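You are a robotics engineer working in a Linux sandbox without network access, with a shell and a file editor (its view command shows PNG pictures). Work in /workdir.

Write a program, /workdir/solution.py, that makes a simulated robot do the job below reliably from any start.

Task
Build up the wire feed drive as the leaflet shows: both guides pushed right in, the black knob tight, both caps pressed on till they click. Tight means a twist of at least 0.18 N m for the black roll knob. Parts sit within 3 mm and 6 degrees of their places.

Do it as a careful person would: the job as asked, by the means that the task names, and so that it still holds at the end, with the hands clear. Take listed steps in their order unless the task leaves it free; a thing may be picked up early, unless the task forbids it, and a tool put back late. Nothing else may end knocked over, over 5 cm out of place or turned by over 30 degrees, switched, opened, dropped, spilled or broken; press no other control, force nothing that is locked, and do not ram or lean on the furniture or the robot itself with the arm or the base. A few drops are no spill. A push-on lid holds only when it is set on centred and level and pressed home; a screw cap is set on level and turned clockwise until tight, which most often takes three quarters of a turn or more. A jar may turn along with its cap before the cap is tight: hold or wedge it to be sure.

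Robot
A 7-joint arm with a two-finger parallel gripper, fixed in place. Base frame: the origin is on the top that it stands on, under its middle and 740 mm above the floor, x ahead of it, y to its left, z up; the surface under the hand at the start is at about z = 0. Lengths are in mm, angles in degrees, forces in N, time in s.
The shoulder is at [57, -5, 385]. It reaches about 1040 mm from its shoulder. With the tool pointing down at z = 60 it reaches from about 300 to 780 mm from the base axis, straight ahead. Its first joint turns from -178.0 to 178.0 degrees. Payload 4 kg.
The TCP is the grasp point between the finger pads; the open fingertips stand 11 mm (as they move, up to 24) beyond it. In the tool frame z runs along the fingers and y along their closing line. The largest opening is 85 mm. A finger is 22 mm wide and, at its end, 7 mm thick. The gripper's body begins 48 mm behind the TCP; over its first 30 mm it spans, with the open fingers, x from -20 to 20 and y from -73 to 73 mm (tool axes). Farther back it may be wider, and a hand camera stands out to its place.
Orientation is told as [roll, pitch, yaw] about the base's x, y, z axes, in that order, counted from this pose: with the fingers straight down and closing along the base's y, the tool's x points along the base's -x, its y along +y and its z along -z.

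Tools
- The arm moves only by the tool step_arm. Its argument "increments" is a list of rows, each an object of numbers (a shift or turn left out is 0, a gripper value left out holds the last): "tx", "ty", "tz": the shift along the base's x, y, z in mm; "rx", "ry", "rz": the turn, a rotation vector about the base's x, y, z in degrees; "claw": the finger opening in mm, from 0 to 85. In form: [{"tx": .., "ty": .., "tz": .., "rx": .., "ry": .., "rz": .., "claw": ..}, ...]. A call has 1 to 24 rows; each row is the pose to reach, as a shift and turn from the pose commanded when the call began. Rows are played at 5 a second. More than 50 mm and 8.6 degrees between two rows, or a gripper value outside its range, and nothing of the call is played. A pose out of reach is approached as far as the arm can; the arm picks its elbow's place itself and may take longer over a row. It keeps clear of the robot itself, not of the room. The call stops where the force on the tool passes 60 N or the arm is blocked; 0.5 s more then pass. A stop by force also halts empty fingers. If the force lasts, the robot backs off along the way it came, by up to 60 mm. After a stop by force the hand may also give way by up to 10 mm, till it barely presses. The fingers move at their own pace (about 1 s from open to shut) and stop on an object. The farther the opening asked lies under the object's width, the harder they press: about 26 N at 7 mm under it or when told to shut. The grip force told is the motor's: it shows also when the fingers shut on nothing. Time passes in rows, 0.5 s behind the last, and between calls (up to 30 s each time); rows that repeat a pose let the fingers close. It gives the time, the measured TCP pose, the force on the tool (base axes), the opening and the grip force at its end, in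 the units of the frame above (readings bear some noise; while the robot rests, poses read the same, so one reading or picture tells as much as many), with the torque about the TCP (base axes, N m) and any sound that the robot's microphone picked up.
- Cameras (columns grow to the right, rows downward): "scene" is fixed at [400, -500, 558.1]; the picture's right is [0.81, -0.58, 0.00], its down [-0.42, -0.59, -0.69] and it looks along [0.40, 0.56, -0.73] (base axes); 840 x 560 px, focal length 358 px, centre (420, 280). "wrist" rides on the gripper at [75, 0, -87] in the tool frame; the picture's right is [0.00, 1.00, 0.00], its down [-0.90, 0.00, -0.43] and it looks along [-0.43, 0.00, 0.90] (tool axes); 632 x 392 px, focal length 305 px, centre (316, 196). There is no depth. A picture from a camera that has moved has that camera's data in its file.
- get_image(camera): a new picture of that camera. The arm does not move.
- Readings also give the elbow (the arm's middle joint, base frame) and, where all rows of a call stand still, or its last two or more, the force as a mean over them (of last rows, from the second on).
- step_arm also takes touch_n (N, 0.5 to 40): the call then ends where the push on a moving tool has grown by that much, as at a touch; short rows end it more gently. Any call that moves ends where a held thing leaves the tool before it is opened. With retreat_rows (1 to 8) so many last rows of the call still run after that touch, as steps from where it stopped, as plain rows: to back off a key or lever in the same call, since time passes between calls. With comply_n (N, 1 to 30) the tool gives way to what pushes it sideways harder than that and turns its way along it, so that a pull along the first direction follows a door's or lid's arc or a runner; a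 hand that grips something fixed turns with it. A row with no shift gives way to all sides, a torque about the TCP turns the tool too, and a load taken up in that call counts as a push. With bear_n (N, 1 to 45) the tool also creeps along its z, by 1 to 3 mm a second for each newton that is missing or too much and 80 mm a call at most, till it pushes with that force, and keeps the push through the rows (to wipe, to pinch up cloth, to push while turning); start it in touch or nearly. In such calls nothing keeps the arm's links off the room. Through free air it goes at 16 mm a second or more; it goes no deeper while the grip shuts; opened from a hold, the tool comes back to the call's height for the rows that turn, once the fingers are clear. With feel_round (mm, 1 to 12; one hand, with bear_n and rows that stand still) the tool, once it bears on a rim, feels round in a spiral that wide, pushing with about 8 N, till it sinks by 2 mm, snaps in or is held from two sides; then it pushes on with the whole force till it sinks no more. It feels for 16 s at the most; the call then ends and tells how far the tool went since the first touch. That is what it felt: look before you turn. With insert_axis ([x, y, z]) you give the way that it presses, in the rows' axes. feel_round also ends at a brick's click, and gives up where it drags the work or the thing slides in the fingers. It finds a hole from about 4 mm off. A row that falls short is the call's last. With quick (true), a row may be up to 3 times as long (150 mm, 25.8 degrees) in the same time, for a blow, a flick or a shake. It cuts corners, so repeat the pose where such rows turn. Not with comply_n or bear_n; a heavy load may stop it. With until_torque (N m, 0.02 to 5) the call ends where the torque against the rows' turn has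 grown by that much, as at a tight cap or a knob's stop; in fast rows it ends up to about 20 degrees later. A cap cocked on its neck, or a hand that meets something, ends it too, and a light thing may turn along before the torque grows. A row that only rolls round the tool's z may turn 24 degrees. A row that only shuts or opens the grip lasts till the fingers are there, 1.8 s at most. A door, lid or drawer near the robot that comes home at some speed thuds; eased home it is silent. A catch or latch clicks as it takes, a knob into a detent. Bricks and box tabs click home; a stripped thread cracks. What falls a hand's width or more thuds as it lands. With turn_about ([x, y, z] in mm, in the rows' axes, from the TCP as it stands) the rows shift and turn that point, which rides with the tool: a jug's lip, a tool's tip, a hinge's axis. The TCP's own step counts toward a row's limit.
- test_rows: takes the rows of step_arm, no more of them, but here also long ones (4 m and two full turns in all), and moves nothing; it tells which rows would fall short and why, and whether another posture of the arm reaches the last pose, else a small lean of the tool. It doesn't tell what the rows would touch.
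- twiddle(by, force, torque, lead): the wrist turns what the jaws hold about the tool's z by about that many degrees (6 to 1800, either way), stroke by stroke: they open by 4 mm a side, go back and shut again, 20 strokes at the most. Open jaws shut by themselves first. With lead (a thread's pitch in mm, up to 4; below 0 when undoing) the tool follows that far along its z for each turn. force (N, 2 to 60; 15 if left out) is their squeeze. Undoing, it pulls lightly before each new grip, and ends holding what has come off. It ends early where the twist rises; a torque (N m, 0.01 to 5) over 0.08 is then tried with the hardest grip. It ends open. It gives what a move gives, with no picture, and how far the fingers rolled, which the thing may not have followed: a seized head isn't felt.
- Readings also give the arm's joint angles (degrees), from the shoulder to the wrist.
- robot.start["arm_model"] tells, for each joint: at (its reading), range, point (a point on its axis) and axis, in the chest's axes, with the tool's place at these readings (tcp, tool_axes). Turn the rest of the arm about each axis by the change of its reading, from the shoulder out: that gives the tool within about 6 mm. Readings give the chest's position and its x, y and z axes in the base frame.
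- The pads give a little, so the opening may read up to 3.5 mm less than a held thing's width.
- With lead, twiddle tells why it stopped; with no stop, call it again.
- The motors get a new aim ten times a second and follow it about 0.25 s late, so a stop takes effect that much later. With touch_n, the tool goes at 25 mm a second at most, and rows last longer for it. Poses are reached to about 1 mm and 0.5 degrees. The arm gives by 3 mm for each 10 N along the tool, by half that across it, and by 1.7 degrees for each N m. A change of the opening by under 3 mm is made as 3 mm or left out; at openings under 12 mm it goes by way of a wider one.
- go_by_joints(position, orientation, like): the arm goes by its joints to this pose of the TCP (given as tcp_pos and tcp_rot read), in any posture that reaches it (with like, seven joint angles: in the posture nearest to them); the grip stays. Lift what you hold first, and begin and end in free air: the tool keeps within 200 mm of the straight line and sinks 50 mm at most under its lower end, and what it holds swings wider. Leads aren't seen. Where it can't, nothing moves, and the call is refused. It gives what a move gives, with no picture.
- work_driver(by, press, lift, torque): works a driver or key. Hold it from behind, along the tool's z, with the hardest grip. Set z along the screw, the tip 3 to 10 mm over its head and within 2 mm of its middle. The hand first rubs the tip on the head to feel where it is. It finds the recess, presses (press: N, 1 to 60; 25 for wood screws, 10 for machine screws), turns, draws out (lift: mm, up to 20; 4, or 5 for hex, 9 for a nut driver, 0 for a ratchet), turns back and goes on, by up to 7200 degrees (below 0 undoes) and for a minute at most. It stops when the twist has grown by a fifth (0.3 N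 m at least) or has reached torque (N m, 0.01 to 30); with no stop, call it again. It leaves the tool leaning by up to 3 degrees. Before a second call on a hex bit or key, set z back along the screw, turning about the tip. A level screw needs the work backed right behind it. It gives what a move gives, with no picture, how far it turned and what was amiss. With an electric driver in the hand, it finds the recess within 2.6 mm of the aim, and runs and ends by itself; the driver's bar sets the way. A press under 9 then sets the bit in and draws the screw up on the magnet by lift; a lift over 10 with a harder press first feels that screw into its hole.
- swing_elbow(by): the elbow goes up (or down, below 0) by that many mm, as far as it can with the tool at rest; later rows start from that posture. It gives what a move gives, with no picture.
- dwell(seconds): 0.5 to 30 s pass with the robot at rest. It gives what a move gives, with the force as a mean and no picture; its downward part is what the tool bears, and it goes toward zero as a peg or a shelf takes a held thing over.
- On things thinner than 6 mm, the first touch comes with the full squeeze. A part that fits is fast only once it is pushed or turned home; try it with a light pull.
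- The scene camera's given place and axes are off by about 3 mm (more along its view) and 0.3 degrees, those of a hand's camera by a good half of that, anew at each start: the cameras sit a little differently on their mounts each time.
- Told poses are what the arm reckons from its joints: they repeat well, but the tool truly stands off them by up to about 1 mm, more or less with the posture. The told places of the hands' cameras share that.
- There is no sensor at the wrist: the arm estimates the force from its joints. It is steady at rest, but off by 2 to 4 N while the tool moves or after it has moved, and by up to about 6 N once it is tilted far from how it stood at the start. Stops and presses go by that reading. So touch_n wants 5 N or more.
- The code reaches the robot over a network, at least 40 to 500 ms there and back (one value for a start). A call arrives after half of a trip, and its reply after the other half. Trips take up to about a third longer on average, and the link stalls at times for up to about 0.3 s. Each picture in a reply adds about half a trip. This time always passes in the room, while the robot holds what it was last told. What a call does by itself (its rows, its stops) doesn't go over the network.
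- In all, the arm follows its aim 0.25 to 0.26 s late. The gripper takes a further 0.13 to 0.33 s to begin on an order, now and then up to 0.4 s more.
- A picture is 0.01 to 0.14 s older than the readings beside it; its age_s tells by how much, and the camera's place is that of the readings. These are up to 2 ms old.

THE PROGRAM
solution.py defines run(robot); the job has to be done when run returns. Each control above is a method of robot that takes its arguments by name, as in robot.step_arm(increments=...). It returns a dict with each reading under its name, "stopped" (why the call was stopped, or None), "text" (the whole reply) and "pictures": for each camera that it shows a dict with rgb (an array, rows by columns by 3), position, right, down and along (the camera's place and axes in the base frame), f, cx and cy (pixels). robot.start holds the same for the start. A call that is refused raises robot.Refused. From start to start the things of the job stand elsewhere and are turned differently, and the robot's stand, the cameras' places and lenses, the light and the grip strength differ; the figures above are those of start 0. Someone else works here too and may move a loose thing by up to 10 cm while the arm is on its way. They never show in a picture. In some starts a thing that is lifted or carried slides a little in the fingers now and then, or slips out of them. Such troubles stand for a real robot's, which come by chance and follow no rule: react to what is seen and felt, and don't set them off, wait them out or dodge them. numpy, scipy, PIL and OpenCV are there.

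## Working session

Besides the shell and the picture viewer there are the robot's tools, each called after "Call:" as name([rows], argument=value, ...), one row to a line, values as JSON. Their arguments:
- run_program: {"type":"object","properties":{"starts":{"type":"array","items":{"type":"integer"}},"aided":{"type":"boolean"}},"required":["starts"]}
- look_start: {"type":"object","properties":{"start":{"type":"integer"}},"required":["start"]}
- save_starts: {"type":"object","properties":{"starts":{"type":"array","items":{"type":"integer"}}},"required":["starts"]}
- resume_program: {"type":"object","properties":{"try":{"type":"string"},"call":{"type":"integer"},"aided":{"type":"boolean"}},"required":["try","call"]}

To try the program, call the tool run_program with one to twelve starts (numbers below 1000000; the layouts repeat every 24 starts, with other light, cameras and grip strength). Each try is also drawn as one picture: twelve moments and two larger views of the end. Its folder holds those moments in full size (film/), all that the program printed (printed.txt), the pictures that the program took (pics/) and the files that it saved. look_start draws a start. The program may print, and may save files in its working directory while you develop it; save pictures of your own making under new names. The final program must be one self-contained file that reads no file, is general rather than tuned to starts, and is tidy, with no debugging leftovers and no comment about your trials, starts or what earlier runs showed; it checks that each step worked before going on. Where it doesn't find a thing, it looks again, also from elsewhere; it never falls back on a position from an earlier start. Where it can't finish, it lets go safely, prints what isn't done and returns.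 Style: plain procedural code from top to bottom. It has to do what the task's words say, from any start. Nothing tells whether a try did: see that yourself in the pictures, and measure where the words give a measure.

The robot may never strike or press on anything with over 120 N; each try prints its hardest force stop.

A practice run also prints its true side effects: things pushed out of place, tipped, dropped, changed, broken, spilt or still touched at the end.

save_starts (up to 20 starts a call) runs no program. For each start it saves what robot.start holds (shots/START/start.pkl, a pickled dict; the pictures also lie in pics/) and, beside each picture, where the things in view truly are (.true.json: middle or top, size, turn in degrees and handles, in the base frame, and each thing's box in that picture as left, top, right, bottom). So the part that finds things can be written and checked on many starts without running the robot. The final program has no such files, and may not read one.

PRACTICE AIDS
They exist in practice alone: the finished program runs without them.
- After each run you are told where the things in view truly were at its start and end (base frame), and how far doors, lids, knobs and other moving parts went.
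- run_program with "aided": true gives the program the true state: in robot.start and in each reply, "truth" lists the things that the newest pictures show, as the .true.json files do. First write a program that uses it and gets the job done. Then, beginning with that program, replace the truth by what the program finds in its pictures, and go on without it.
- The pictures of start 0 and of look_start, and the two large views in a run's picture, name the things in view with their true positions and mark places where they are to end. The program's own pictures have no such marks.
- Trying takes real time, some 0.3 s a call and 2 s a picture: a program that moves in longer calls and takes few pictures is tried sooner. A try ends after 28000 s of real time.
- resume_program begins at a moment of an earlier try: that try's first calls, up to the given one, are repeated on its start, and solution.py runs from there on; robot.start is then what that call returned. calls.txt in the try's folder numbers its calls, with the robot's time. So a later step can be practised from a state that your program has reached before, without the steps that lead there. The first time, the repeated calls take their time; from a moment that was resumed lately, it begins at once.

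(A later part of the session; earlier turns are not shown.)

Call:
run_program(starts=[26,25,27,30,32,34,37,38], aided=true)

```text
start 26: the program ran to its end; ended at 136 s after 58 calls; force stops 0; side effects: none; picture: runs/015_start26/film.png
truly, at the start (base frame, mm): square-bored drive roll middle [180.0, 624.0, 6.0], turned -113.0 degrees; pressure arm middle [248.0, 456.0, 20.0], turned -82.0 degrees; pressure roller middle [208.0, 284.0, 6.0], turned 178.0 degrees; blue inlet guide middle [355.0, 213.0, 18.0], turned -180.0 degrees; brass outlet guide middle [295.0, 217.0, 18.0], turned 0.0 degrees; orange-knobbed tensioner middle [307.0, 670.0, 10.0], turned -171.0 degrees; black roll knob middle [114.0, 475.0, 12.0], turned -132.0 degrees; red pivot cap middle [177.0, 469.0, 8.0], turned -23.0 degrees; yellow axle cap middle [274.0, 305.0, 8.0], turned -47.0 degrees; feed drive leaflet middle [527.0, 460.0, 133.0], turned -93.0 degrees
truly, at the end (base frame, mm): square-bored drive roll middle [180.0, 624.0, 6.0], turned -113.0 degrees; pressure arm middle [248.0, 456.0, 20.0], turned -82.0 degrees; pressure roller middle [208.0, 284.0, 6.0], turned 178.0 degrees; brass outlet guide middle [295.0, 217.0, 18.0], turned 0.0 degrees; orange-knobbed tensioner middle [307.0, 670.0, 10.0], turned -171.0 degrees; black roll knob middle [114.0, 475.0, 12.0], turned -132.0 degrees; red pivot cap middle [177.0, 469.0, 8.0], turned -23.0 degrees; yellow axle cap middle [229.0, 346.0, 8.0], turned -46.0 degrees; feed drive leaflet middle [527.0, 460.0, 133.0], turned -93.0 degrees
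truly, parts that move: light switch rocker turns from -7 (shut) to 7 (open) degrees: 7 at the start, 7 to 7 on the way, 7 at the end

start 25: the program ran to its end; ended at 134 s after 56 calls; force stops 0; side effects: none; picture: runs/015_start25/film.png
truly, at the start (base frame, mm): square-bored drive roll middle [817.0, -197.0, 6.0], turned 43.0 degrees; pressure arm middle [611.0, -54.0, 20.0], turned -174.0 degrees; pressure roller middle [371.0, -156.0, 6.0], turned 84.0 degrees; blue inlet guide middle [313.0, -305.0, 18.0], turned 90.0 degrees; brass outlet guide middle [317.0, -245.0, 18.0], turned -90.0 degrees; orange-knobbed tensioner middle [797.0, -311.0, 10.0], turned -121.0 degrees; black roll knob middle [687.0, -257.0, 12.0], turned -48.0 degrees; red pivot cap middle [299.0, -167.0, 8.0], turned -169.0 degrees; yellow axle cap middle [442.0, -111.0, 8.0], turned 24.0 degrees; feed drive leaflet middle [610.0, -489.0, 133.0], turned 179.0 degrees
truly, at the end (base frame, mm): square-bored drive roll middle [817.0, -197.0, 6.0], turned 43.0 degrees; pressure arm middle [611.0, -54.0, 20.0], turned -174.0 degrees; pressure roller middle [371.0, -156.0, 6.0], turned 84.0 degrees; blue inlet guide middle [313.0, -305.0, 18.0], turned 90.0 degrees; brass outlet guide middle [317.0, -245.0, 18.0], turned -90.0 degrees; orange-knobbed tensioner middle [797.0, -311.0, 10.0], turned -121.0 degrees; black roll knob middle [687.0, -257.0, 12.0], turned -48.0 degrees; red pivot cap middle [299.0, -167.0, 8.0], turned -169.0 degrees; yellow axle cap middle [442.0, -111.0, 8.0], turned 24.0 degrees; feed drive leaflet middle [610.0, -489.0, 133.0], turned 179.0 degrees
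truly, parts that move: light switch rocker turns from -7 (shut) to 7 (open) degrees: 7 at the start, 7 to 7 on the way, 7 at the end

start 27: the program ran to its end; ended at 148 s after 62 calls; force stops 0; side effects: none; picture: runs/015_start27/film.png
truly, at the start (base frame, mm): square-bored drive roll middle [661.0, 426.0, 6.0], turned -55.0 degrees; pressure arm middle [763.0, 343.0, 20.0], turned 80.0 degrees; pressure roller middle [606.0, 322.0, 6.0], turned 98.0 degrees; blue inlet guide middle [437.0, 6.0, 18.0], turned 135.0 degrees; brass outlet guide middle [397.0, 51.0, 18.0], turned -45.0 degrees; orange-knobbed tensioner middle [534.0, 393.0, 10.0], turned 148.0 degrees; black roll knob middle [472.0, 215.0, 12.0], turned -101.0 degrees; red pivot cap middle [405.0, 230.0, 8.0], turned -114.0 degrees; yellow axle cap middle [372.0, 193.0, 8.0], turned 156.0 degrees; feed drive leaflet middle [712.0, -23.0, 133.0], turned -135.0 degrees; torch leaflet middle [335.0, -363.0, 133.0], turned -135.0 degrees; light switch rocker middle [874.0, -25.0, 453.0], turned to 7.0 degrees (shut -7.0, open 7.0); red tray middle [269.0, -85.0, 12.0], turned -135.0 degrees
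truly, at the end (base frame, mm): square-bored drive roll middle [661.0, 426.0, 6.0], turned -55.0 degrees; pressure arm middle [763.0, 343.0, 20.0], turned 80.0 degrees; pressure roller middle [606.0, 322.0, 6.0], turned 98.0 degrees; blue inlet guide middle [437.0, 6.0, 18.0], turned 135.0 degrees; brass outlet guide middle [397.0, 51.0, 18.0], turned -45.0 degrees; orange-knobbed tensioner middle [534.0, 393.0, 10.0], turned 148.0 degrees; black roll knob middle [472.0, 215.0, 12.0], turned -101.0 degrees; red pivot cap middle [405.0, 230.0, 8.0], turned -114.0 degrees; yellow axle cap middle [372.0, 193.0, 8.0], turned 156.0 degrees
truly, parts that move: light switch rocker turns from -7 (shut) to 7 (open) degrees: 7 at the start, 7 to 7 on the way, 7 at the end

start 30: the program ran to its end; ended at 123 s after 58 calls; force stops 0; side effects: none; picture: runs/015_start30/film.png
truly, at the start (base frame, mm): square-bored drive roll middle [664.0, 346.0, 6.0], turned -65.0 degrees; pressure arm middle [660.0, 545.0, 20.0], turned -45.0 degrees; pressure roller middle [503.0, -77.0, 6.0], turned -74.0 degrees; blue inlet guide middle [437.0, 6.0, 18.0], turned 135.0 degrees; brass outlet guide middle [397.0, 51.0, 18.0], turned -45.0 degrees; orange-knobbed tensioner middle [463.0, 394.0, 10.0], turned 157.0 degrees; black roll knob middle [599.0, 373.0, 12.0], turned -104.0 degrees; red pivot cap middle [488.0, 271.0, 8.0], turned 172.0 degrees; yellow axle cap middle [381.0, 101.0, 8.0], turned 71.0 degrees
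truly, at the end (base frame, mm): square-bored drive roll middle [664.0, 346.0, 6.0], turned -65.0 degrees; pressure arm middle [660.0, 545.0, 20.0], turned -45.0 degrees; pressure roller middle [503.0, -77.0, 6.0], turned -74.0 degrees; blue inlet guide middle [437.0, 6.0, 18.0], turned 135.0 degrees; brass outlet guide middle [397.0, 51.0, 18.0], turned -45.0 degrees; orange-knobbed tensioner middle [463.0, 394.0, 10.0], turned 157.0 degrees; black roll knob middle [599.0, 373.0, 12.0], turned -104.0 degrees; red pivot cap middle [488.0, 271.0, 8.0], turned 172.0 degrees; yellow axle cap middle [381.0, 101.0, 8.0], turned 71.0 degrees

start 32: the program ran to its end; ended at 157 s after 62 calls; force stops 0; side effects: none; picture: runs/015_start32/film.png
truly, at the start (base frame, mm): square-bored drive roll middle [187.0, 606.0, 6.0], turned 92.0 degrees; pressure arm middle [59.0, 402.0, 20.0], turned 9.0 degrees; pressure roller middle [350.0, 287.0, 6.0], turned -144.0 degrees; blue inlet guide middle [305.0, 213.0, 18.0], turned -180.0 degrees; brass outlet guide middle [245.0, 217.0, 18.0], turned 0.0 degrees; orange-knobbed tensioner middle [304.0, 599.0, 10.0], turned 51.0 degrees; black roll knob middle [144.0, 473.0, 12.0], turned -63.0 degrees; red pivot cap middle [360.0, 396.0, 8.0], turned -150.0 degrees; yellow axle cap middle [136.0, 291.0, 8.0], turned -122.0 degrees; feed drive leaflet middle [501.0, 405.0, 133.0], turned -89.0 degrees
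truly, at the end (base frame, mm): square-bored drive roll middle [187.0, 606.0, 6.0], turned 92.0 degrees; pressure arm middle [59.0, 402.0, 20.0], turned 9.0 degrees; pressure roller middle [350.0, 287.0, 6.0], turned -144.0 degrees; blue inlet guide middle [305.0, 213.0, 18.0], turned -180.0 degrees; brass outlet guide middle [245.0, 217.0, 18.0], turned 0.0 degrees; orange-knobbed tensioner middle [304.0, 599.0, 10.0], turned 51.0 degrees; black roll knob middle [144.0, 473.0, 12.0], turned -63.0 degrees; feed drive leaflet middle [501.0, 405.0, 133.0], turned -89.0 degrees

start 34: the program ran to its end; ended at 126 s after 58 calls; force stops 0; side effects: none; picture: runs/015_start34/film.png
truly, at the start (base frame, mm): square-bored drive roll middle [287.0, 705.0, 6.0], turned 62.0 degrees; pressure arm middle [183.0, 647.0, 20.0], turned -92.0 degrees; pressure roller middle [95.0, 299.0, 6.0], turned -68.0 degrees; blue inlet guide middle [305.0, 313.0, 18.0], turned -180.0 degrees; brass outlet guide middle [245.0, 317.0, 18.0], turned 0.0 degrees; orange-knobbed tensioner middle [378.0, 846.0, 10.0], turned -81.0 degrees; black roll knob middle [149.0, 517.0, 12.0], turned 15.0 degrees; red pivot cap middle [54.0, 517.0, 8.0], turned -1.0 degrees; yellow axle cap middle [82.0, 433.0, 8.0], turned -175.0 degrees
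truly, at the end (base frame, mm): square-bored drive roll middle [287.0, 705.0, 6.0], turned 62.0 degrees; blue inlet guide middle [305.0, 313.0, 18.0], turned -180.0 degrees; brass outlet guide middle [245.0, 317.0, 18.0], turned 0.0 degrees; orange-knobbed tensioner middle [378.0, 846.0, 10.0], turned -81.0 degrees; yellow axle cap middle [82.0, 433.0, 8.0], turned -175.0 degrees; feed drive leaflet middle [523.0, 520.0, 133.0], turned -90.0 degrees

start 37: the program ran to its end; ended at 142 s after 60 calls; force stops 0; side effects: none; picture: runs/015_start37/film.png
truly, at the start (base frame, mm): square-bored drive roll middle [270.0, 530.0, 6.0], turned -166.0 degrees; pressure arm middle [189.0, 629.0, 20.0], turned 10.0 degrees; pressure roller middle [399.0, 153.0, 6.0], turned -162.0 degrees; blue inlet guide middle [355.0, 213.0, 18.0], turned -180.0 degrees; brass outlet guide middle [295.0, 217.0, 18.0], turned 0.0 degrees; orange-knobbed tensioner middle [375.0, 655.0, 10.0], turned 5.0 degrees; black roll knob middle [204.0, 543.0, 12.0], turned -37.0 degrees; red pivot cap middle [279.0, 413.0, 8.0], turned -123.0 degrees; yellow axle cap middle [254.0, 296.0, 8.0], turned -166.0 degrees
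truly, at the end (base frame, mm): square-bored drive roll middle [270.0, 530.0, 6.0], turned -166.0 degrees; pressure arm middle [189.0, 629.0, 20.0], turned 10.0 degrees; pressure roller middle [399.0, 153.0, 6.0], turned -162.0 degrees; blue inlet guide middle [355.0, 213.0, 18.0], turned -180.0 degrees; brass outlet guide middle [295.0, 217.0, 18.0], turned 0.0 degrees; orange-knobbed tensioner middle [375.0, 655.0, 10.0], turned 5.0 degrees; black roll knob middle [204.0, 543.0, 12.0], turned -37.0 degrees; feed drive leaflet middle [537.0, 543.0, 133.0], turned -91.0 degrees

start 38: the program ran to its end; ended at 178 s after 62 calls; force stops 0; side effects: none; picture: runs/015_start38/film.png
truly, at the start (base frame, mm): square-bored drive roll middle [537.0, -62.0, 6.0], turned 172.0 degrees; pressure arm middle [634.0, 230.0, 20.0], turned 117.0 degrees; pressure roller middle [479.0, -134.0, 6.0], turned -22.0 degrees; blue inlet guide middle [331.0, -171.0, 18.0], turned 135.0 degrees; brass outlet guide middle [291.0, -126.0, 18.0], turned -45.0 degrees; orange-knobbed tensioner middle [332.0, 160.0, 10.0], turned 97.0 degrees; black roll knob middle [451.0, 94.0, 12.0], turned -1.0 degrees; red pivot cap middle [269.0, 18.0, 8.0], turned 61.0 degrees; yellow axle cap middle [354.0, 39.0, 8.0], turned -55.0 degrees; feed drive leaflet middle [632.0, -180.0, 133.0], turned -135.0 degrees; light switch rocker middle [768.0, -202.0, 453.0], turned to 7.0 degrees (shut -7.0, open 7.0)
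truly, at the end (base frame, mm): square-bored drive roll middle [537.0, -62.0, 6.0], turned 172.0 degrees; pressure arm middle [634.0, 230.0, 20.0], turned 117.0 degrees; pressure roller middle [479.0, -134.0, 6.0], turned -22.0 degrees; blue inlet guide middle [331.0, -171.0, 18.0], turned 135.0 degrees; brass outlet guide middle [291.0, -126.0, 18.0], turned -45.0 degrees; orange-knobbed tensioner middle [332.0, 160.0, 10.0], turned 97.0 degrees; black roll knob middle [451.0, 94.0, 12.0], turned -1.0 degrees; red pivot cap middle [269.0, 18.0, 8.0], turned 61.0 degrees; yellow axle cap middle [354.0, 39.0, 8.0], turned -55.0 degrees; feed drive leaflet middle [632.0, -180.0, 133.0], turned -135.0 degrees
truly, parts that move: light switch rocker turns from -7 (shut) to 7 (open) degrees: 7 at the start, 7 to 7 on the way, 7 at the end
```

```bash
cd /workdir && ls -la . src dev && cat src/10_model.py
```

```text
.:
total 128
drwxr-xr-x  9 agent agent  4096 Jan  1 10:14 .
drwxr-xr-x 22 root  root   4096 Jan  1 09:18 ..
drwxr-xr-x  2 agent agent  4096 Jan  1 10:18 dev
-rw-r--r--  1 agent agent  2162 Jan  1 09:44 lay.py
-rw-r--r--  1 agent agent  1957 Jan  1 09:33 m1.py
-rw-r--r--  1 agent agent   550 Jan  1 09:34 m2.py
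-rw-r--r--  1 agent agent   727 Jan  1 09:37 m3.py
-rw-r--r--  1 agent agent  1627 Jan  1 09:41 m4.py
-rw-r--r--  1 agent agent   392 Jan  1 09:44 m5.py
-rw-r--r--  1 agent agent   425 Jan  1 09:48 m6.py
-rw-r--r--  1 agent agent  5176 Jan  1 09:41 meas.py
-rw-r--r--  1 agent agent   523 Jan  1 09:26 mont.py
drwxr-xr-x  2 agent agent  4096 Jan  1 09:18 pics
-rw-r--r--  1 agent agent   503 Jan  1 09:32 pk.py
drwxr-xr-x 25 agent agent  4096 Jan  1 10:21 runs
drwxr-xr-x 26 agent agent  4096 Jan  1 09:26 shots
-rw-r--r--  1 agent agent 21855 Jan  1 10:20 solution.py
drwxr-xr-x  2 agent agent  4096 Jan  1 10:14 src
drwxr-xr-x  3 agent agent  4096 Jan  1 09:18 start0
-rw-r--r--  1 agent agent 20740 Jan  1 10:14 t.py
drwxr-xr-x  2 agent agent  4096 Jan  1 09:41 v

dev:
total 68
drwxr-xr-x 2 agent agent 4096 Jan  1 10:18 .
drwxr-xr-x 9 agent agent 4096 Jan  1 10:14 ..
-rw-r--r-- 1 agent agent 2793 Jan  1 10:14 aid.py
-rw-r--r-- 1 agent agent 2268 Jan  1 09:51 cal.py
-rw-r--r-- 1 agent agent  598 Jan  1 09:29 e1.py
-rw-r--r-- 1 agent agent  707 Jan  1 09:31 e2.py
-rw-r--r-- 1 agent agent 1376 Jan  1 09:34 e3.py
-rw-r--r-- 1 agent agent 1730 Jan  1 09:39 e4.py
-rw-r--r-- 1 agent agent  717 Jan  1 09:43 e5.py
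-rw-r--r-- 1 agent agent 1702 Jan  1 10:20 g1.py
-rw-r--r-- 1 agent agent 4943 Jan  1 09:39 lib0.py
-rw-r--r-- 1 agent agent 1108 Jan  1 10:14 plan_test.py
-rw-r--r-- 1 agent agent 2657 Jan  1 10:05 x1.py
-rw-r--r-- 1 agent agent  330 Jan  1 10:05 x2.py
-rw-r--r-- 1 agent agent 2515 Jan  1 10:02 x3.py
-rw-r--r-- 1 agent agent 3012 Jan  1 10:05 x4.py

src:
total 32
drwxr-xr-x 2 agent agent 4096 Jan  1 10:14 .
drwxr-xr-x 9 agent agent 4096 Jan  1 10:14 ..
-rw-r--r-- 1 agent agent 6715 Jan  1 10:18 10_model.py
-rw-r--r-- 1 agent agent 6017 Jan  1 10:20 20_motion.py
-rw-r--r-- 1 agent agent 4628 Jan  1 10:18 40_plan.py
"""Builds up the wire feed drive as its leaflet shows, guided by the wrist camera.

Lengths are in mm, angles in degrees, poses are 4 x 4 matrices.  The housing's frame has its origin
on the table midway between the two labels, x from the blue to the yellow one, y toward the leaflet.
"""
from functools import lru_cache
from itertools import product
from types import SimpleNamespace

import cv2
import numpy as np
from numpy.linalg import inv, norm
from scipy.optimize import least_squares
from scipy.spatial.transform import Rotation

job = SimpleNamespace()  # the robot, and all that has been found out so far


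# ---------------------------------------------------------------- geometry

def shift(x=0.0, y=0.0, z=0.0):
    pose = np.eye(4)
    pose[:3, 3] = x, y, z
    return pose


def spin(x=0.0, y=0.0, z=0.0):
    """The pose that turns by this rotation vector."""
    pose = np.eye(4)
    pose[:3, :3] = cv2.Rodrigues(np.radians([x, y, z], dtype=float))[0]
    return pose


def place(pose, points):
    return np.asarray(points, float) @ pose[:3, :3].T + pose[:3, 3]


def turn_between(start, end):
    """The rotation vector, in the base's axes, that leads from one pose to another."""
    return Rotation.from_matrix(end[:3, :3] @ start[:3, :3].T).as_rotvec(degrees=True)


def heading(pose):
    return np.degrees(np.arctan2(pose[1, 0], pose[0, 0]))


def wrap(angle, period=360):
    return (angle + period / 2) % period - period / 2


def box(x0, x1, y0, y1, z0, z1):
    """A solid: its middle, its half sizes and the radius that rounds it in x and y."""
    return ((x0 + x1) / 2, (y0 + y1) / 2, (z0 + z1) / 2, (x1 - x0) / 2, (y1 - y0) / 2, (z1 - z0) / 2, 0)


def post(x, y, radius, z0, z1):
    return (x, y, (z0 + z1) / 2, 0, 0, (z1 - z0) / 2, radius)


def distance(points, solids):
    """How far each point is outside the nearest solid."""
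    solids = np.array(solids, float)
    out = np.abs(points[:, None] - solids[:, :3]) - solids[:, 3:6]
    flat = norm(np.maximum(out[..., :2], 0), axis=2) + np.minimum(out[..., :2].max(2), 0) - solids[:, 6]
    up = out[..., 2]
    return (np.hypot(np.maximum(flat, 0), np.maximum(up, 0)) + np.minimum(np.maximum(flat, up), 0)).min(1)


def skin(solid, spacing):
    """Points on the surface of a solid."""
    middle, half, radius = np.array(solid[:3]), np.array(solid[3:6], float), solid[6]
    half[:2] += radius
    ticks = [np.linspace(-1, 1, 1 + int(np.ceil(2 * size / spacing))) for size in half]
    grid = np.array(list(product(*ticks)))
    grid = grid[np.abs(grid).max(1) > 0.999]
    if radius:
        grid[:, :2] /= np.maximum(norm(grid[:, :2], axis=1, keepdims=True), 1)
    return middle + grid * half


# ---------------------------------------------------------------- the hand and the things

DOWN = np.diag([-1.0, 1.0, -1.0, 1.0])  # the tool with its fingers straight down
FIRST_AXIS = np.array([60.0, 0.0])
STAND = [box(-110, 130, -130, 220, 0, 105), post(-55, 175, 45, 0, 1200)]

HOUSING = [
    box(-84, 94, -54, 52, 0, 62), box(-116, -80, -48, 6, 0, 52), box(-29, 29, -66, -50, 0, 54),
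    box(90, 113, -54, 52, 0, 8), box(-103, -80, -54, 52, 0, 8),
    box(-52, -28, -10, 10, 0, 89), box(28, 52, -10, 10, 0, 89),
    post(0, -20.5, 11, 0, 72), post(0, -20.5, 8.5, 0, 84), post(0, -20.5, 3, 0, 96),
    post(-55, 32, 5, 0, 95), post(72, -32, 8, 0, 84), post(72, -32, 4, 0, 103),
]
SURROUNDINGS = [  # the guides' rack, the other job's things and the wall, in the housing's frame
    box(168, 244, -67, 27, 0, 11), box(325, 450, -150, 150, 0, 50), box(450, 900, -150, 150, 0, 170),
    box(-900, 900, 270, 900, 0, 2000),
]
LEAFLET = [box(-215, 215, 0, 150, -80, 300)]  # in the frame of its face, which leans back
GUIDE = [box(-24, 0, -7.5, 7.5, -7.5, 7.5), box(0, 28, -5, 5, -5, 5), box(28, 36, -3.5, 3.5, -3.5, 3.5)]
SOLIDS = {
    "drive roll": [post(0, 0, 20, 0, 12)],
    "black knob": [post(0, 0, 15, 0, 24)],
    "blue guide": GUIDE,
    "brass guide": GUIDE,
    "pressure arm": [post(0, 0, 11, 0, 24), box(0, 138, -8, 8, 0, 10), post(55, -12, 14, 0, 10),
                     post(55, -16.5, 5, 0, 32), box(116, 138, -8, 8, 0, 39)],
    "red cap": [post(0, 0, 11, 0, 16)],
    "pressure roller": [post(0, 0, 15, 0, 12)],
    "yellow cap": [post(0, 0, 9, 0, 16)],
    "tensioner": [post(0, 0, 9, 0, 20), box(0, 74, -3, 3, 7, 13), box(74, 116, -10, 10, 0, 20)],
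}
SEATS = {  # in the leaflet's order
    "drive roll": shift(0, -20.5, 72),
    "black knob": shift(0, -20.5, 84),
    "blue guide": shift(-52, 0, 78),
    "brass guide": shift(52, 0, 78) @ spin(z=180),
    "pressure arm": shift(-55, 32, 62),
    "red cap": shift(-55, 32, 86.5),
    "pressure roller": shift(0, 15.5, 72),
    "yellow cap": shift(0, 15.5, 84.5),
    "tensioner": shift(72, -32, 84) @ spin(z=90),
}


def fingertip(opening):
    """How far the fingertips stand beyond the TCP."""
    return np.interp(opening, [0, 20, 40, 60, 85], [24.2, 24.3, 22.3, 19.0, 11.0])


def hand_solids(opening):
    """The fingers and the rest of the hand, in the tool's frame."""
    half, tip = opening / 2, fingertip(opening)
    fingers, rest = [], [box(-20, 20, -75, 75, -90, -34), box(-31, 31, -38, 38, -100, -78),
                         post(0, 0, 40, -330, -98), box(-55, -30, -17, 17, -120, -82),
                         box(30, 100, -16, 16, -116, -83), box(35, 85, -45, 45, -170, -138)]
    for side in (1, -1):
        fingers.append(box(-11, 11, *sorted((side * half, side * (half + 7))), tip - 38, tip))
        fingers.append(box(-7, 7, *sorted((side * half, side * (half + 13.5))), tip - 46, tip - 6))
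        rest.append(box(-20, 20, *sorted((side * half, side * (half + 31))), tip - 70, tip - 44))
    return fingers, rest


@lru_cache(None)
def hand_points(opening):
    fingers, rest = hand_solids(opening)
    return np.vstack([skin(solid, 3.5) for solid in fingers] + [skin(solid, 14) for solid in rest])


def part_points(name):
    return np.vstack([skin(solid, 6) for solid in SOLIDS[name]])


def clearance(points, without=None):
    """The least distance of these points from everything known on the table but the part named."""
    things = [(np.eye(4), STAND)] + [(pose, LEAFLET) for pose in job.leaflets]
    if job.housing is not None:
        things.append((job.housing, SURROUNDINGS))
    least = min(distance(place(inv(pose), points), solids).min() for pose, solids in things)
    low = points[points[:, 2] < 145]
    if len(low) and job.housing is not None:
        things = [(job.housing, HOUSING)]
        things += [(pose, SOLIDS[name]) for name, pose in job.parts.items() if name != without]
        least = min(least, *(distance(place(inv(pose), low), solids).min() for pose, solids in things))
    return least
```

```bash
cd /workdir && cat src/20_motion.py src/40_plan.py
```

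```text
# ---------------------------------------------------------------- moving the arm

def forward(joints):
    """The tool's pose at these joint angles, with a point and the direction of each joint's axis."""
    model = job.arm_model
    chain, points, axes = shift(*job.chest), [], []
    for point, axis, angle in zip(np.array(model["point"]), np.array(model["axis"]), joints - model["at"]):
        points.append(place(chain, point))
        axes.append(chain[:3, :3] @ axis)
        chain = chain @ shift(*point) @ spin(*axis * angle) @ shift(*-point)
    tool = shift(*model["tcp"])
    tool[:3, :3] = np.transpose(model["tool_axes"])
    return chain @ tool, np.array(points), np.array(axes)


def bearing(point):
    """The direction in which the arm reaches for a point."""
    return np.degrees(np.arctan2(*(point[:2] - FIRST_AXIS)[::-1]))


def solve(pose, elbow):
    """The joint angles for a pose with the third joint set, or None near a limit or the stand."""
    reach = bearing(place(pose, [0, 0, -310]))
    joints = np.array([reach + 0.5 * elbow, 45, elbow, 85, 0, 50, heading(pose) - reach])
    free = [0, 1, 3, 4, 5, 6]
    for _ in range(30):
        tool, points, axes = forward(joints)
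        miss = np.r_[pose[:3, 3] - tool[:3, 3], 300 * np.radians(turn_between(tool, pose))]
        if norm(miss) < 0.5:
            joints = wrap(joints)
            inside = np.all(np.abs(joints) < [165, 115, 165, 141, 165, 110, 166]) and joints[3] > 20
            links = np.linspace(points[[1, 3]], points[[3, 5]], 6).reshape(-1, 3)
            return joints if inside and distance(links, STAND).min() > 75 else None
        slope = np.r_[np.cross(axes, tool[:3, 3] - points).T, 300 * axes.T][:, free]
        step = np.degrees(slope.T @ np.linalg.solve(slope @ slope.T + 100 * np.eye(6), miss))
        joints[free] += step * min(1, 20 / np.abs(step).max())
    return None


def posture(*poses):
    """The joint angles for the first pose, with an elbow that also suits the others; or None."""
    if any(norm(place(pose, [0, 0, -310]) - [*FIRST_AXIS, 385]) > 730 for pose in poses):
        return None
    for elbow in (0, -25, 25, -50, 50, -70, 70):
        joints = [solve(pose, elbow) for pose in poses]
        if all(each is not None and abs(each[6] - joints[0][6]) < 90 for each in joints):
            return joints[0]
    return None


def note(reply):
    """Keeps the readings of a reply."""
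    job.reply = reply
    job.tool = shift(*reply["tcp_pos"])
    job.tool[:3, :3] = Rotation.from_euler("xyz", reply["tcp_rot"], degrees=True).as_matrix()
    job.tool = job.tool @ DOWN
    job.opening = reply["grip_width"]
    return reply


def move(pose, claw=None, step=40, rest=1, **options):
    """Takes the tool straight to a pose, in rows of the given length."""
    way, turn = pose[:3, 3] - job.aim[:3, 3], turn_between(job.aim, pose)
    count = int(np.clip(np.ceil(max(norm(way) / step, norm(turn) / 6)), 1, 24 - rest))
    rows = []
    for share in list(np.arange(1, count + 1) / count) + [1] * rest:
        rows.append(dict(zip(("tx", "ty", "tz", "rx", "ry", "rz"), map(float, np.r_[way, turn] * share))))
        if claw is not None:
            rows[-1]["claw"] = float(claw)
    reply = note(job.robot.step_arm(increments=rows, **options))
    followed = not reply["stopped"] and "bear_n" not in options and norm(job.tool[:3, 3] - pose[:3, 3]) < 3
    job.aim = pose if followed else job.tool
    return reply


def set_claw(opening):
    move(job.aim, claw=opening, rest=2)


def swept_clearance(joints):
    """How free the hand and what it holds are at these joint angles."""
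    points = hand_points(round(job.opening))[::3]
    if job.held:
        points = np.vstack([points, place(job.in_hand, part_points(job.held))])
    points = place(forward(joints)[0], points)
    return min(clearance(points, job.held), points[:, 2].min())


def route(goal):
    """Postures that lead to the goal through free air, raised as far as that takes."""
    start = np.array(job.reply["joint angles"], float)
    wanted = min(30, swept_clearance(start) - 4, swept_clearance(goal) - 4)
    best = (-np.inf, None)
    for lift in (0, 7, 14, 22, 32):
        raised = np.array([0, -lift, 0, 0, 0, lift, 0])
        stops = [start, start + raised, goal + raised, goal] if lift else [start, goal]
        free = min(swept_clearance(joints) for a, b in zip(stops, stops[1:])
                   for joints in np.linspace(a, b, 3 + int(np.abs((b - a) * [3, 4, 2, 3, 2, 2, 1]).max() / 15)))
        if free >= wanted:
            return stops[1:]
        best = max(best, (free, stops[1:]), key=lambda entry: entry[0])
    if best[0] < min(wanted, 5):
        raise RuntimeError("no free way for the arm")
    return best[1]


def swing(joints, pose, halvings=2):
    """One move by the joints, taken in halves if the robot sees no way for the whole."""
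    angles = Rotation.from_matrix((pose @ DOWN)[:3, :3]).as_euler("xyz", degrees=True)
    try:
        reply = note(job.robot.go_by_joints(position=pose[:3, 3].tolist(), orientation=angles.tolist(),
                                            like=joints.tolist()))
    except job.robot.Refused as refusal:
        if not halvings:
            raise RuntimeError(f"the arm refused a move: {refusal}")
        halfway = (joints + job.reply["joint angles"]) / 2
        swing(halfway, forward(halfway)[0], halvings - 1)
        return swing(joints, pose, halvings - 1)
    arrived = norm(job.tool[:3, 3] - pose[:3, 3]) < 3 and norm(turn_between(job.tool, pose)) < 2
    job.aim = pose if arrived else job.tool
    if not arrived:
        raise RuntimeError(f"the arm stopped on its way: {reply['stopped']}")


def travel(pose, *then):
    """Takes the tool to a pose by way of free air, in a posture that suits the poses to follow."""
    goal = posture(pose, *then)
    if goal is None:
        raise RuntimeError("a pose is out of reach")
    for joints in route(goal)[:-1]:
        swing(joints, forward(joints)[0])
    swing(goal, pose)


# ---------------------------------------------------------------- choosing views and grips

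ANY_TURN = range(0, 360, 15)
HOVER = 55  # how far back from a grip the hand waits and looks
# Where a part can be taken: x, y, the height of the fingertips, the width there, and the hand's turns.
# The first is the one it is fitted by; the others only serve to bring it to a better place.
HANDLES = {
    "drive roll": [(0, 0, 1.5, 40, ANY_TURN)],
    "black knob": [(0, 0, 10, 30, ANY_TURN)],
    "blue guide": [(-14, 0, -5, 15, (180, 0))],
    "brass guide": [(-14, 0, -5, 15, (180, 0))],
    "pressure arm": [(0, 0, 12, 22, ANY_TURN), (94, 0, 1.5, 16, (0, 180))],
    "red cap": [(0, 0, 2, 22, ANY_TURN)],
    "pressure roller": [(0, 0, 3, 30, ANY_TURN)],
    "yellow cap": [(0, 0, 2, 18, ANY_TURN)],
    "tensioner": [(30, 0, 5, 6, (0, 180)), (0, 0, 3, 18, ANY_TURN), (0, 0, 14.5, 18, ANY_TURN),
                  (103, 0, 4, 20, (0, 180))],
}
# The hand's turns at which there is room for it at each seat, and the turn after which a part looks the same.
SEAT_TURNS = {
    "drive roll": ((0, 180, 15, 165, 345, 195, 30, 150, 330, 210), 90),
    "black knob": ((90, 0, 180), 15),
    "blue guide": ((180, 0), 360),
    "brass guide": ((180, 0), 360),
    "pressure arm": ((90, 75, 105), 360),
    "red cap": ((90, 75, 105), 15),
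    "pressure roller": ((90,), 15),
    "yellow cap": ((90, 75, 105), 15),
    "tensioner": ((0,), 360),
}


def hand_clearance(pose, opening, without=None):
    """How free the hand is in this pose; all but the fingers has to keep 4 mm farther off."""
    points = place(pose, hand_points(opening))
    fingers = hand_points(opening)[:, 2] > fingertip(opening) - 40
    return min(clearance(points[fingers], without), clearance(points[~fingers], without) - 4,
               points[~fingers, 2].min() - 12)


def view_pose(target, reach, turns=(180, 0, 90, 270, 135, 225, 45, 315)):
    """A tool pose from which the camera sees a point, from as straight above as can be; or None."""
    across = spin(z=bearing(target))[:3, 1]
    for lean, turn in product((0, 12, -15, 25, -30, 38, 50), turns):
        camera = shift(*target) @ spin(*-lean * across) @ spin(z=heading(job.housing) + turn) @ DOWN
        pose = camera @ shift(z=-reach) @ inv(job.camera)
        points = place(pose, hand_points(round(job.opening))[::3])
        if min(clearance(points, job.held), points[:, 2].min()) > 30 and posture(pose) is not None:
            return pose
    return None


def grips(name):
    """All the ways to take a part, the handiest first."""
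    turns, symmetry = SEAT_TURNS[name]
    found = []
    for index, (x, y, tip, width, choices) in enumerate(HANDLES[name]):
        for turn, tilt in product(choices, (0, 15, -15, 27, -27, 38, -38, 47, -47)):
            fits = index == 0 and tilt == 0 and any(wrap(turn - each, symmetry) == 0 for each in turns)
            # A leaning hand has its lowest corner at the handle.  The roller's pads stay clear of the guides.
            aside = np.sign(tilt) * 8 if tilt else 3.5 * (name == "pressure roller")
            pose = (shift(x, y, tip + 3 * np.sin(np.radians(abs(tilt)))) @ spin(z=turn) @ spin(y=-tilt)
                    @ shift(aside, 0, fingertip(width)) @ DOWN)
            cost = (0 if fits else 3.5) + abs(tilt) / 30 + index / 2
            if name.endswith("guide") and turn == 0:
                cost += 1.5
            found.append(SimpleNamespace(pose=pose, width=width, fits=fits, cost=cost))
    return sorted(found, key=lambda grip: grip.cost)


def choose_grip(name):
    """The best way to take a part where it lies, or None."""
    part, best, enough = job.parts[name], None, 6.0
    wrist = job.reply["joint angles"][6]
    for grip in grips(name):
        if best and best.worth > enough - grip.cost:
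            break
        pose = part @ grip.pose
        if distance(place(grip.pose, hand_points(grip.width)), SOLIDS[name]).min() < -0.3:
            continue
        joints = posture(pose @ shift(z=-HOVER), pose)
        if joints is None:
            continue
        strain = (abs(joints[6] - wrist) + 3 * abs(joints[2]) + 5 * max(0, 12 - abs(joints[5]))) / 600
        for gap in (7, 3.5):
            opening = round(grip.width + 2 * gap)
            room = min(hand_clearance(pose @ shift(z=-back), opening, name) for back in (0, 25, HOVER))
            worth = min(room, gap, enough) - grip.cost - strain
            if best is None or worth > best.worth:
                best = SimpleNamespace(**vars(grip), opening=opening, room=room, worth=worth)
            if room > 3.5:
                break
    return best
```

```bash
cd /workdir && cat dev/aid.py dev/g1.py dev/cal.py; cat dev/meas.py | head -80
```

```text
import pickle, time
SHORT={'square-bored drive roll':'drive roll','pressure arm':'pressure arm','pressure roller':'pressure roller','blue inlet guide':'blue guide','brass outlet guide':'brass guide','orange-knobbed tensioner':'tensioner','black roll knob':'black knob','red pivot cap':'red cap','yellow axle cap':'yellow cap'}
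def true_poses(things):
    out={}
    for t in things or []:
        n=SHORT.get(t['name'])
        if not n: continue
        c=np.array(t['centre'],float); P=shift(*c)@spin(z=t['yaw'])
        h=t['size'][2]/2
        if n=='pressure arm': P=P@shift(-64.5,7.3,-19.5)
        elif n=='tensioner': P=P@spin(z=90)@shift(-53.3,0,-10)
        elif n=='blue guide': P=P@spin(z=90)@shift(-6,0,0)
        elif n=='brass guide': P=P@spin(z=90)@shift(-6,0,0)
        else: P=P@shift(z=-h)
        out[n]=P
    return out
def brief(tag=''):
    r=job.reply
    loc=place(inv(job.housing),job.tool[:3,3]).round(1) if job.housing is not None else ''
    print(f"{tag:14s} t{r['clock']} H{loc} F{r['force']} M{r['moment']} w{r['grip_width']}/{r['grip_force']} q{np.round(r['joint angles']).astype(int).tolist()} stop={str(r['stopped'])[:60]}", {k:v for k,v in r.items() if k not in ('stopped','text','clock','tcp_pos','tcp_rot','force','moment','grip_width','grip_force','joint angles','elbow','chest position','chest axes','truth','pictures','taken','mean force',"joints allow a turn about the tool's z of") and not k.startswith('stopped')} or '')
def snap(name):
    r=job.robot.get_image(camera='wrist'); pic=r['pictures']['wrist']
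    pickle.dump(dict(pic=pic,truth=r.get('truth'),tool=job.tool,opening=job.opening,housing=job.housing,parts=dict(job.parts),held=job.held,in_hand=job.in_hand),open(name+'.pkl','wb'))
    return r
def begin(robot):
    job.robot=robot; job.housing=None; job.parts={}; job.held=None; job.in_hand=None; job.leaflet_foot=45
    note(robot.start); job.aim=job.tool
np.set_printoptions(suppress=True,linewidth=200)
def begin(robot):
    job.robot=robot; job.housing=None; job.parts={}; job.held=None; job.in_hand=None; job.leaflets=[]
    job.arm_model=robot.start['arm_model']; job.chest=robot.start['chest position']
    note(robot.start); job.aim=job.tool
    p=robot.start['pictures']['wrist']; C=shift(*p['position']); C[:3,:3]=Rotation.from_matrix(np.array([p['right'],p['down'],p['along']]).T).as_matrix()
    job.camera=inv(job.tool)@C
def true_leaflets(things):
    out=[]
    for t in things or []:
        if 'leaflet' in t['name']:
            out.append(shift(t['centre'][0],t['centre'][1],0)@spin(z=t['yaw'])@shift(y=-t['size'][1]/2)@spin(x=-27))
    return out
def true_housing(parts):
    b,c=parts['blue guide'],parts['brass guide']
    H=spin(z=heading(b)); H[:3,3]=(b[:3,3]+c[:3,3])/2; H=H@shift(-206,20,0); H[2,3]=0; return H
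def run(robot):
    begin(robot); things={t['name']:t for t in robot.start['truth']}
    move(shift(z=max(0,345-job.tool[2,3]))@job.tool)
    az=bearing(job.tool[:3,3])
    move(shift(*FIRST_AXIS,345)@spin(z=az)@shift(430)@spin(z=-az)@DOWN)
    for a in sorted((-45,-10,25,60),key=lambda a:abs(a-az))[:2]:
        travel(shift(*FIRST_AXIS,345)@spin(z=a)@shift(430)@spin(z=90 if job.reply['joint angles'][6]<0 else 270)@DOWN)
        things.update({t['name']:t for t in snap('sweep%d'%a)['truth']})
    job.parts=true_poses(things.values()); job.housing=H=true_housing(job.parts)
    job.leaflets=[H@shift(-50,60,0)@spin(x=-27),H@shift(380,90,0)@spin(x=-27)]
    for k,(x,y) in enumerate(((-170,-150),(140,-150),(-130,60),(130,60))):
        T=view_pose(place(H,[x,y,0]),330)
        if T is None: print('no view',k); continue
        try: travel(T)
        except RuntimeError as e: print('survey',k,e,posture(T).round()); continue
        things.update({t['name']:t for t in snap('survey%d'%k)['truth']})
    job.leaflets=true_leaflets(things.values())
    views=[H@shift(0,0,z)@spin(z=yaw)@DOWN@shift(-30,0,0) for yaw,z in ((180,190),(270,190),(0,150),(90,150))]
    views=sorted([(posture(T)[6],k,T) for k,T in enumerate(views) if posture(T) is not None],key=lambda v:v[0],reverse=job.reply['joint angles'][6]>0)
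    for _,k,T in views: travel(T); snap('cal%d'%k)
    job.parts=true_poses(things.values())
    for k,n in enumerate(SEATS):
        g=choose_grip(n); T=job.parts[n]@g.pose
        try:
            move(shift(z=max(0,150-job.tool[2,3]))@job.aim,claw=g.opening); travel(T@shift(z=-HOVER),T); snap('hover%d'%k)
        except RuntimeError as e: print(n,e)
    move(shift(z=100)@job.aim)
from scipy import ndimage as ndi
Rot=Rotation
def camof(pic,c=np.zeros(6)):
    R=np.array([pic['right'],pic['down'],pic['along']]).T
    U,_,V=np.linalg.svd(R);R=U@V
    return pic['position']+R@c[:3],R@Rot.from_rotvec(c[3:6],degrees=True).as_matrix()
def proj(pic,P,c=np.zeros(6)):
    p,R=camof(pic,c); q=(np.asarray(P,float)-p)@R
    return q[...,:2]/q[...,2:]*pic['f']+[pic['cx']-.5,pic['cy']-.5]
def bp(pic,uv,z,c=np.zeros(6)):
    p,R=camof(pic,c); uv=np.asarray(uv,float)
    d=np.concatenate([(uv-[pic['cx']-.5,pic['cy']-.5])/pic['f'],np.ones(uv.shape[:-1]+(1,))],-1)@R.T
    return p+d*((z-p[2])/d[...,2:])
def edge(img,pic,P,N,c,span=4):
    """offset px of strongest rising->falling edge along normal"""
    a=proj(pic,P,c); 
    T=np.cross(N,[0,0,1.]); t=proj(pic,P+.1*T,c)-a; t/=np.linalg.norm(t,axis=1)[:,None]
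    n=np.stack([t[:,1],-t[:,0]],1); n*=np.sign(((proj(pic,P+.1*N,c)-a)*n).sum(1))[:,None]
    s=np.arange(-span,span+.01,.25)
    X=a[:,None]+n[:,None]*s[:,None]
    v=ndi.map_coordinates(img,[X[...,1],X[...,0]],order=1,mode='nearest')
    hi=v[:,:4].mean(1);lo=v[:,-4:].mean(1)
    f=np.clip((v-lo[:,None])/(hi-lo+1e-6)[:,None],0,1)
    off=f.sum(1)*.25-span-.125
    return a+n*off[:,None],n,hi-lo
def Rz(a): return Rot.from_euler('z',a,degrees=True).as_matrix()
def sq(cx,cy,z,yaw,a,b):
    s=np.linspace(-.8,.8,9);P=[];N=[]
    for sg in (1,-1):
        P+=[(sg*a,t*b) for t in s];N+=[(sg,0)]*9
        P+=[(t*a,sg*b) for t in s];N+=[(0,sg)]*9
    R=Rz(yaw)
    return np.c_[np.array(P),np.zeros(36)]@R.T+[cx,cy,z],np.c_[np.array(N),np.zeros(36)]@R.T
def calib(pics,h):
    x=np.r_[h[0],h[1],89.8,h[2],0.2,np.zeros(6)]
    def lab(y,k):
        o=Rz(y[3])@[80*k-40,0,0]; return sq(y[0]+o[0],y[1]+o[1],y[2],y[3],9+y[4],7+y[4])
    for span in (12,8,5,3,3):
        obs=[]
        for i,p in enumerate(pics):
            for k in (0,1):
                P,N=lab(x,k); f=p['rgb'].astype(float)
                q,n,st=edge(f[...,2] if k==0 else f[...,0],p,P,N,x[5:],span); obs.append((i,k,q,n,st>60))
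        def r(y): return np.concatenate([(((proj(pics[i],lab(y,k)[0],y[5:])-q)*n).sum(1))*ok for i,k,q,n,ok in obs]+[y[5:8]/2,y[8:]/.2])
        s=least_squares(r,x,loss='soft_l1',f_scale=.3);x=s.x
    print(x.round(2),s.fun.std()); return xcat: dev/meas.py: No such file or directory
```

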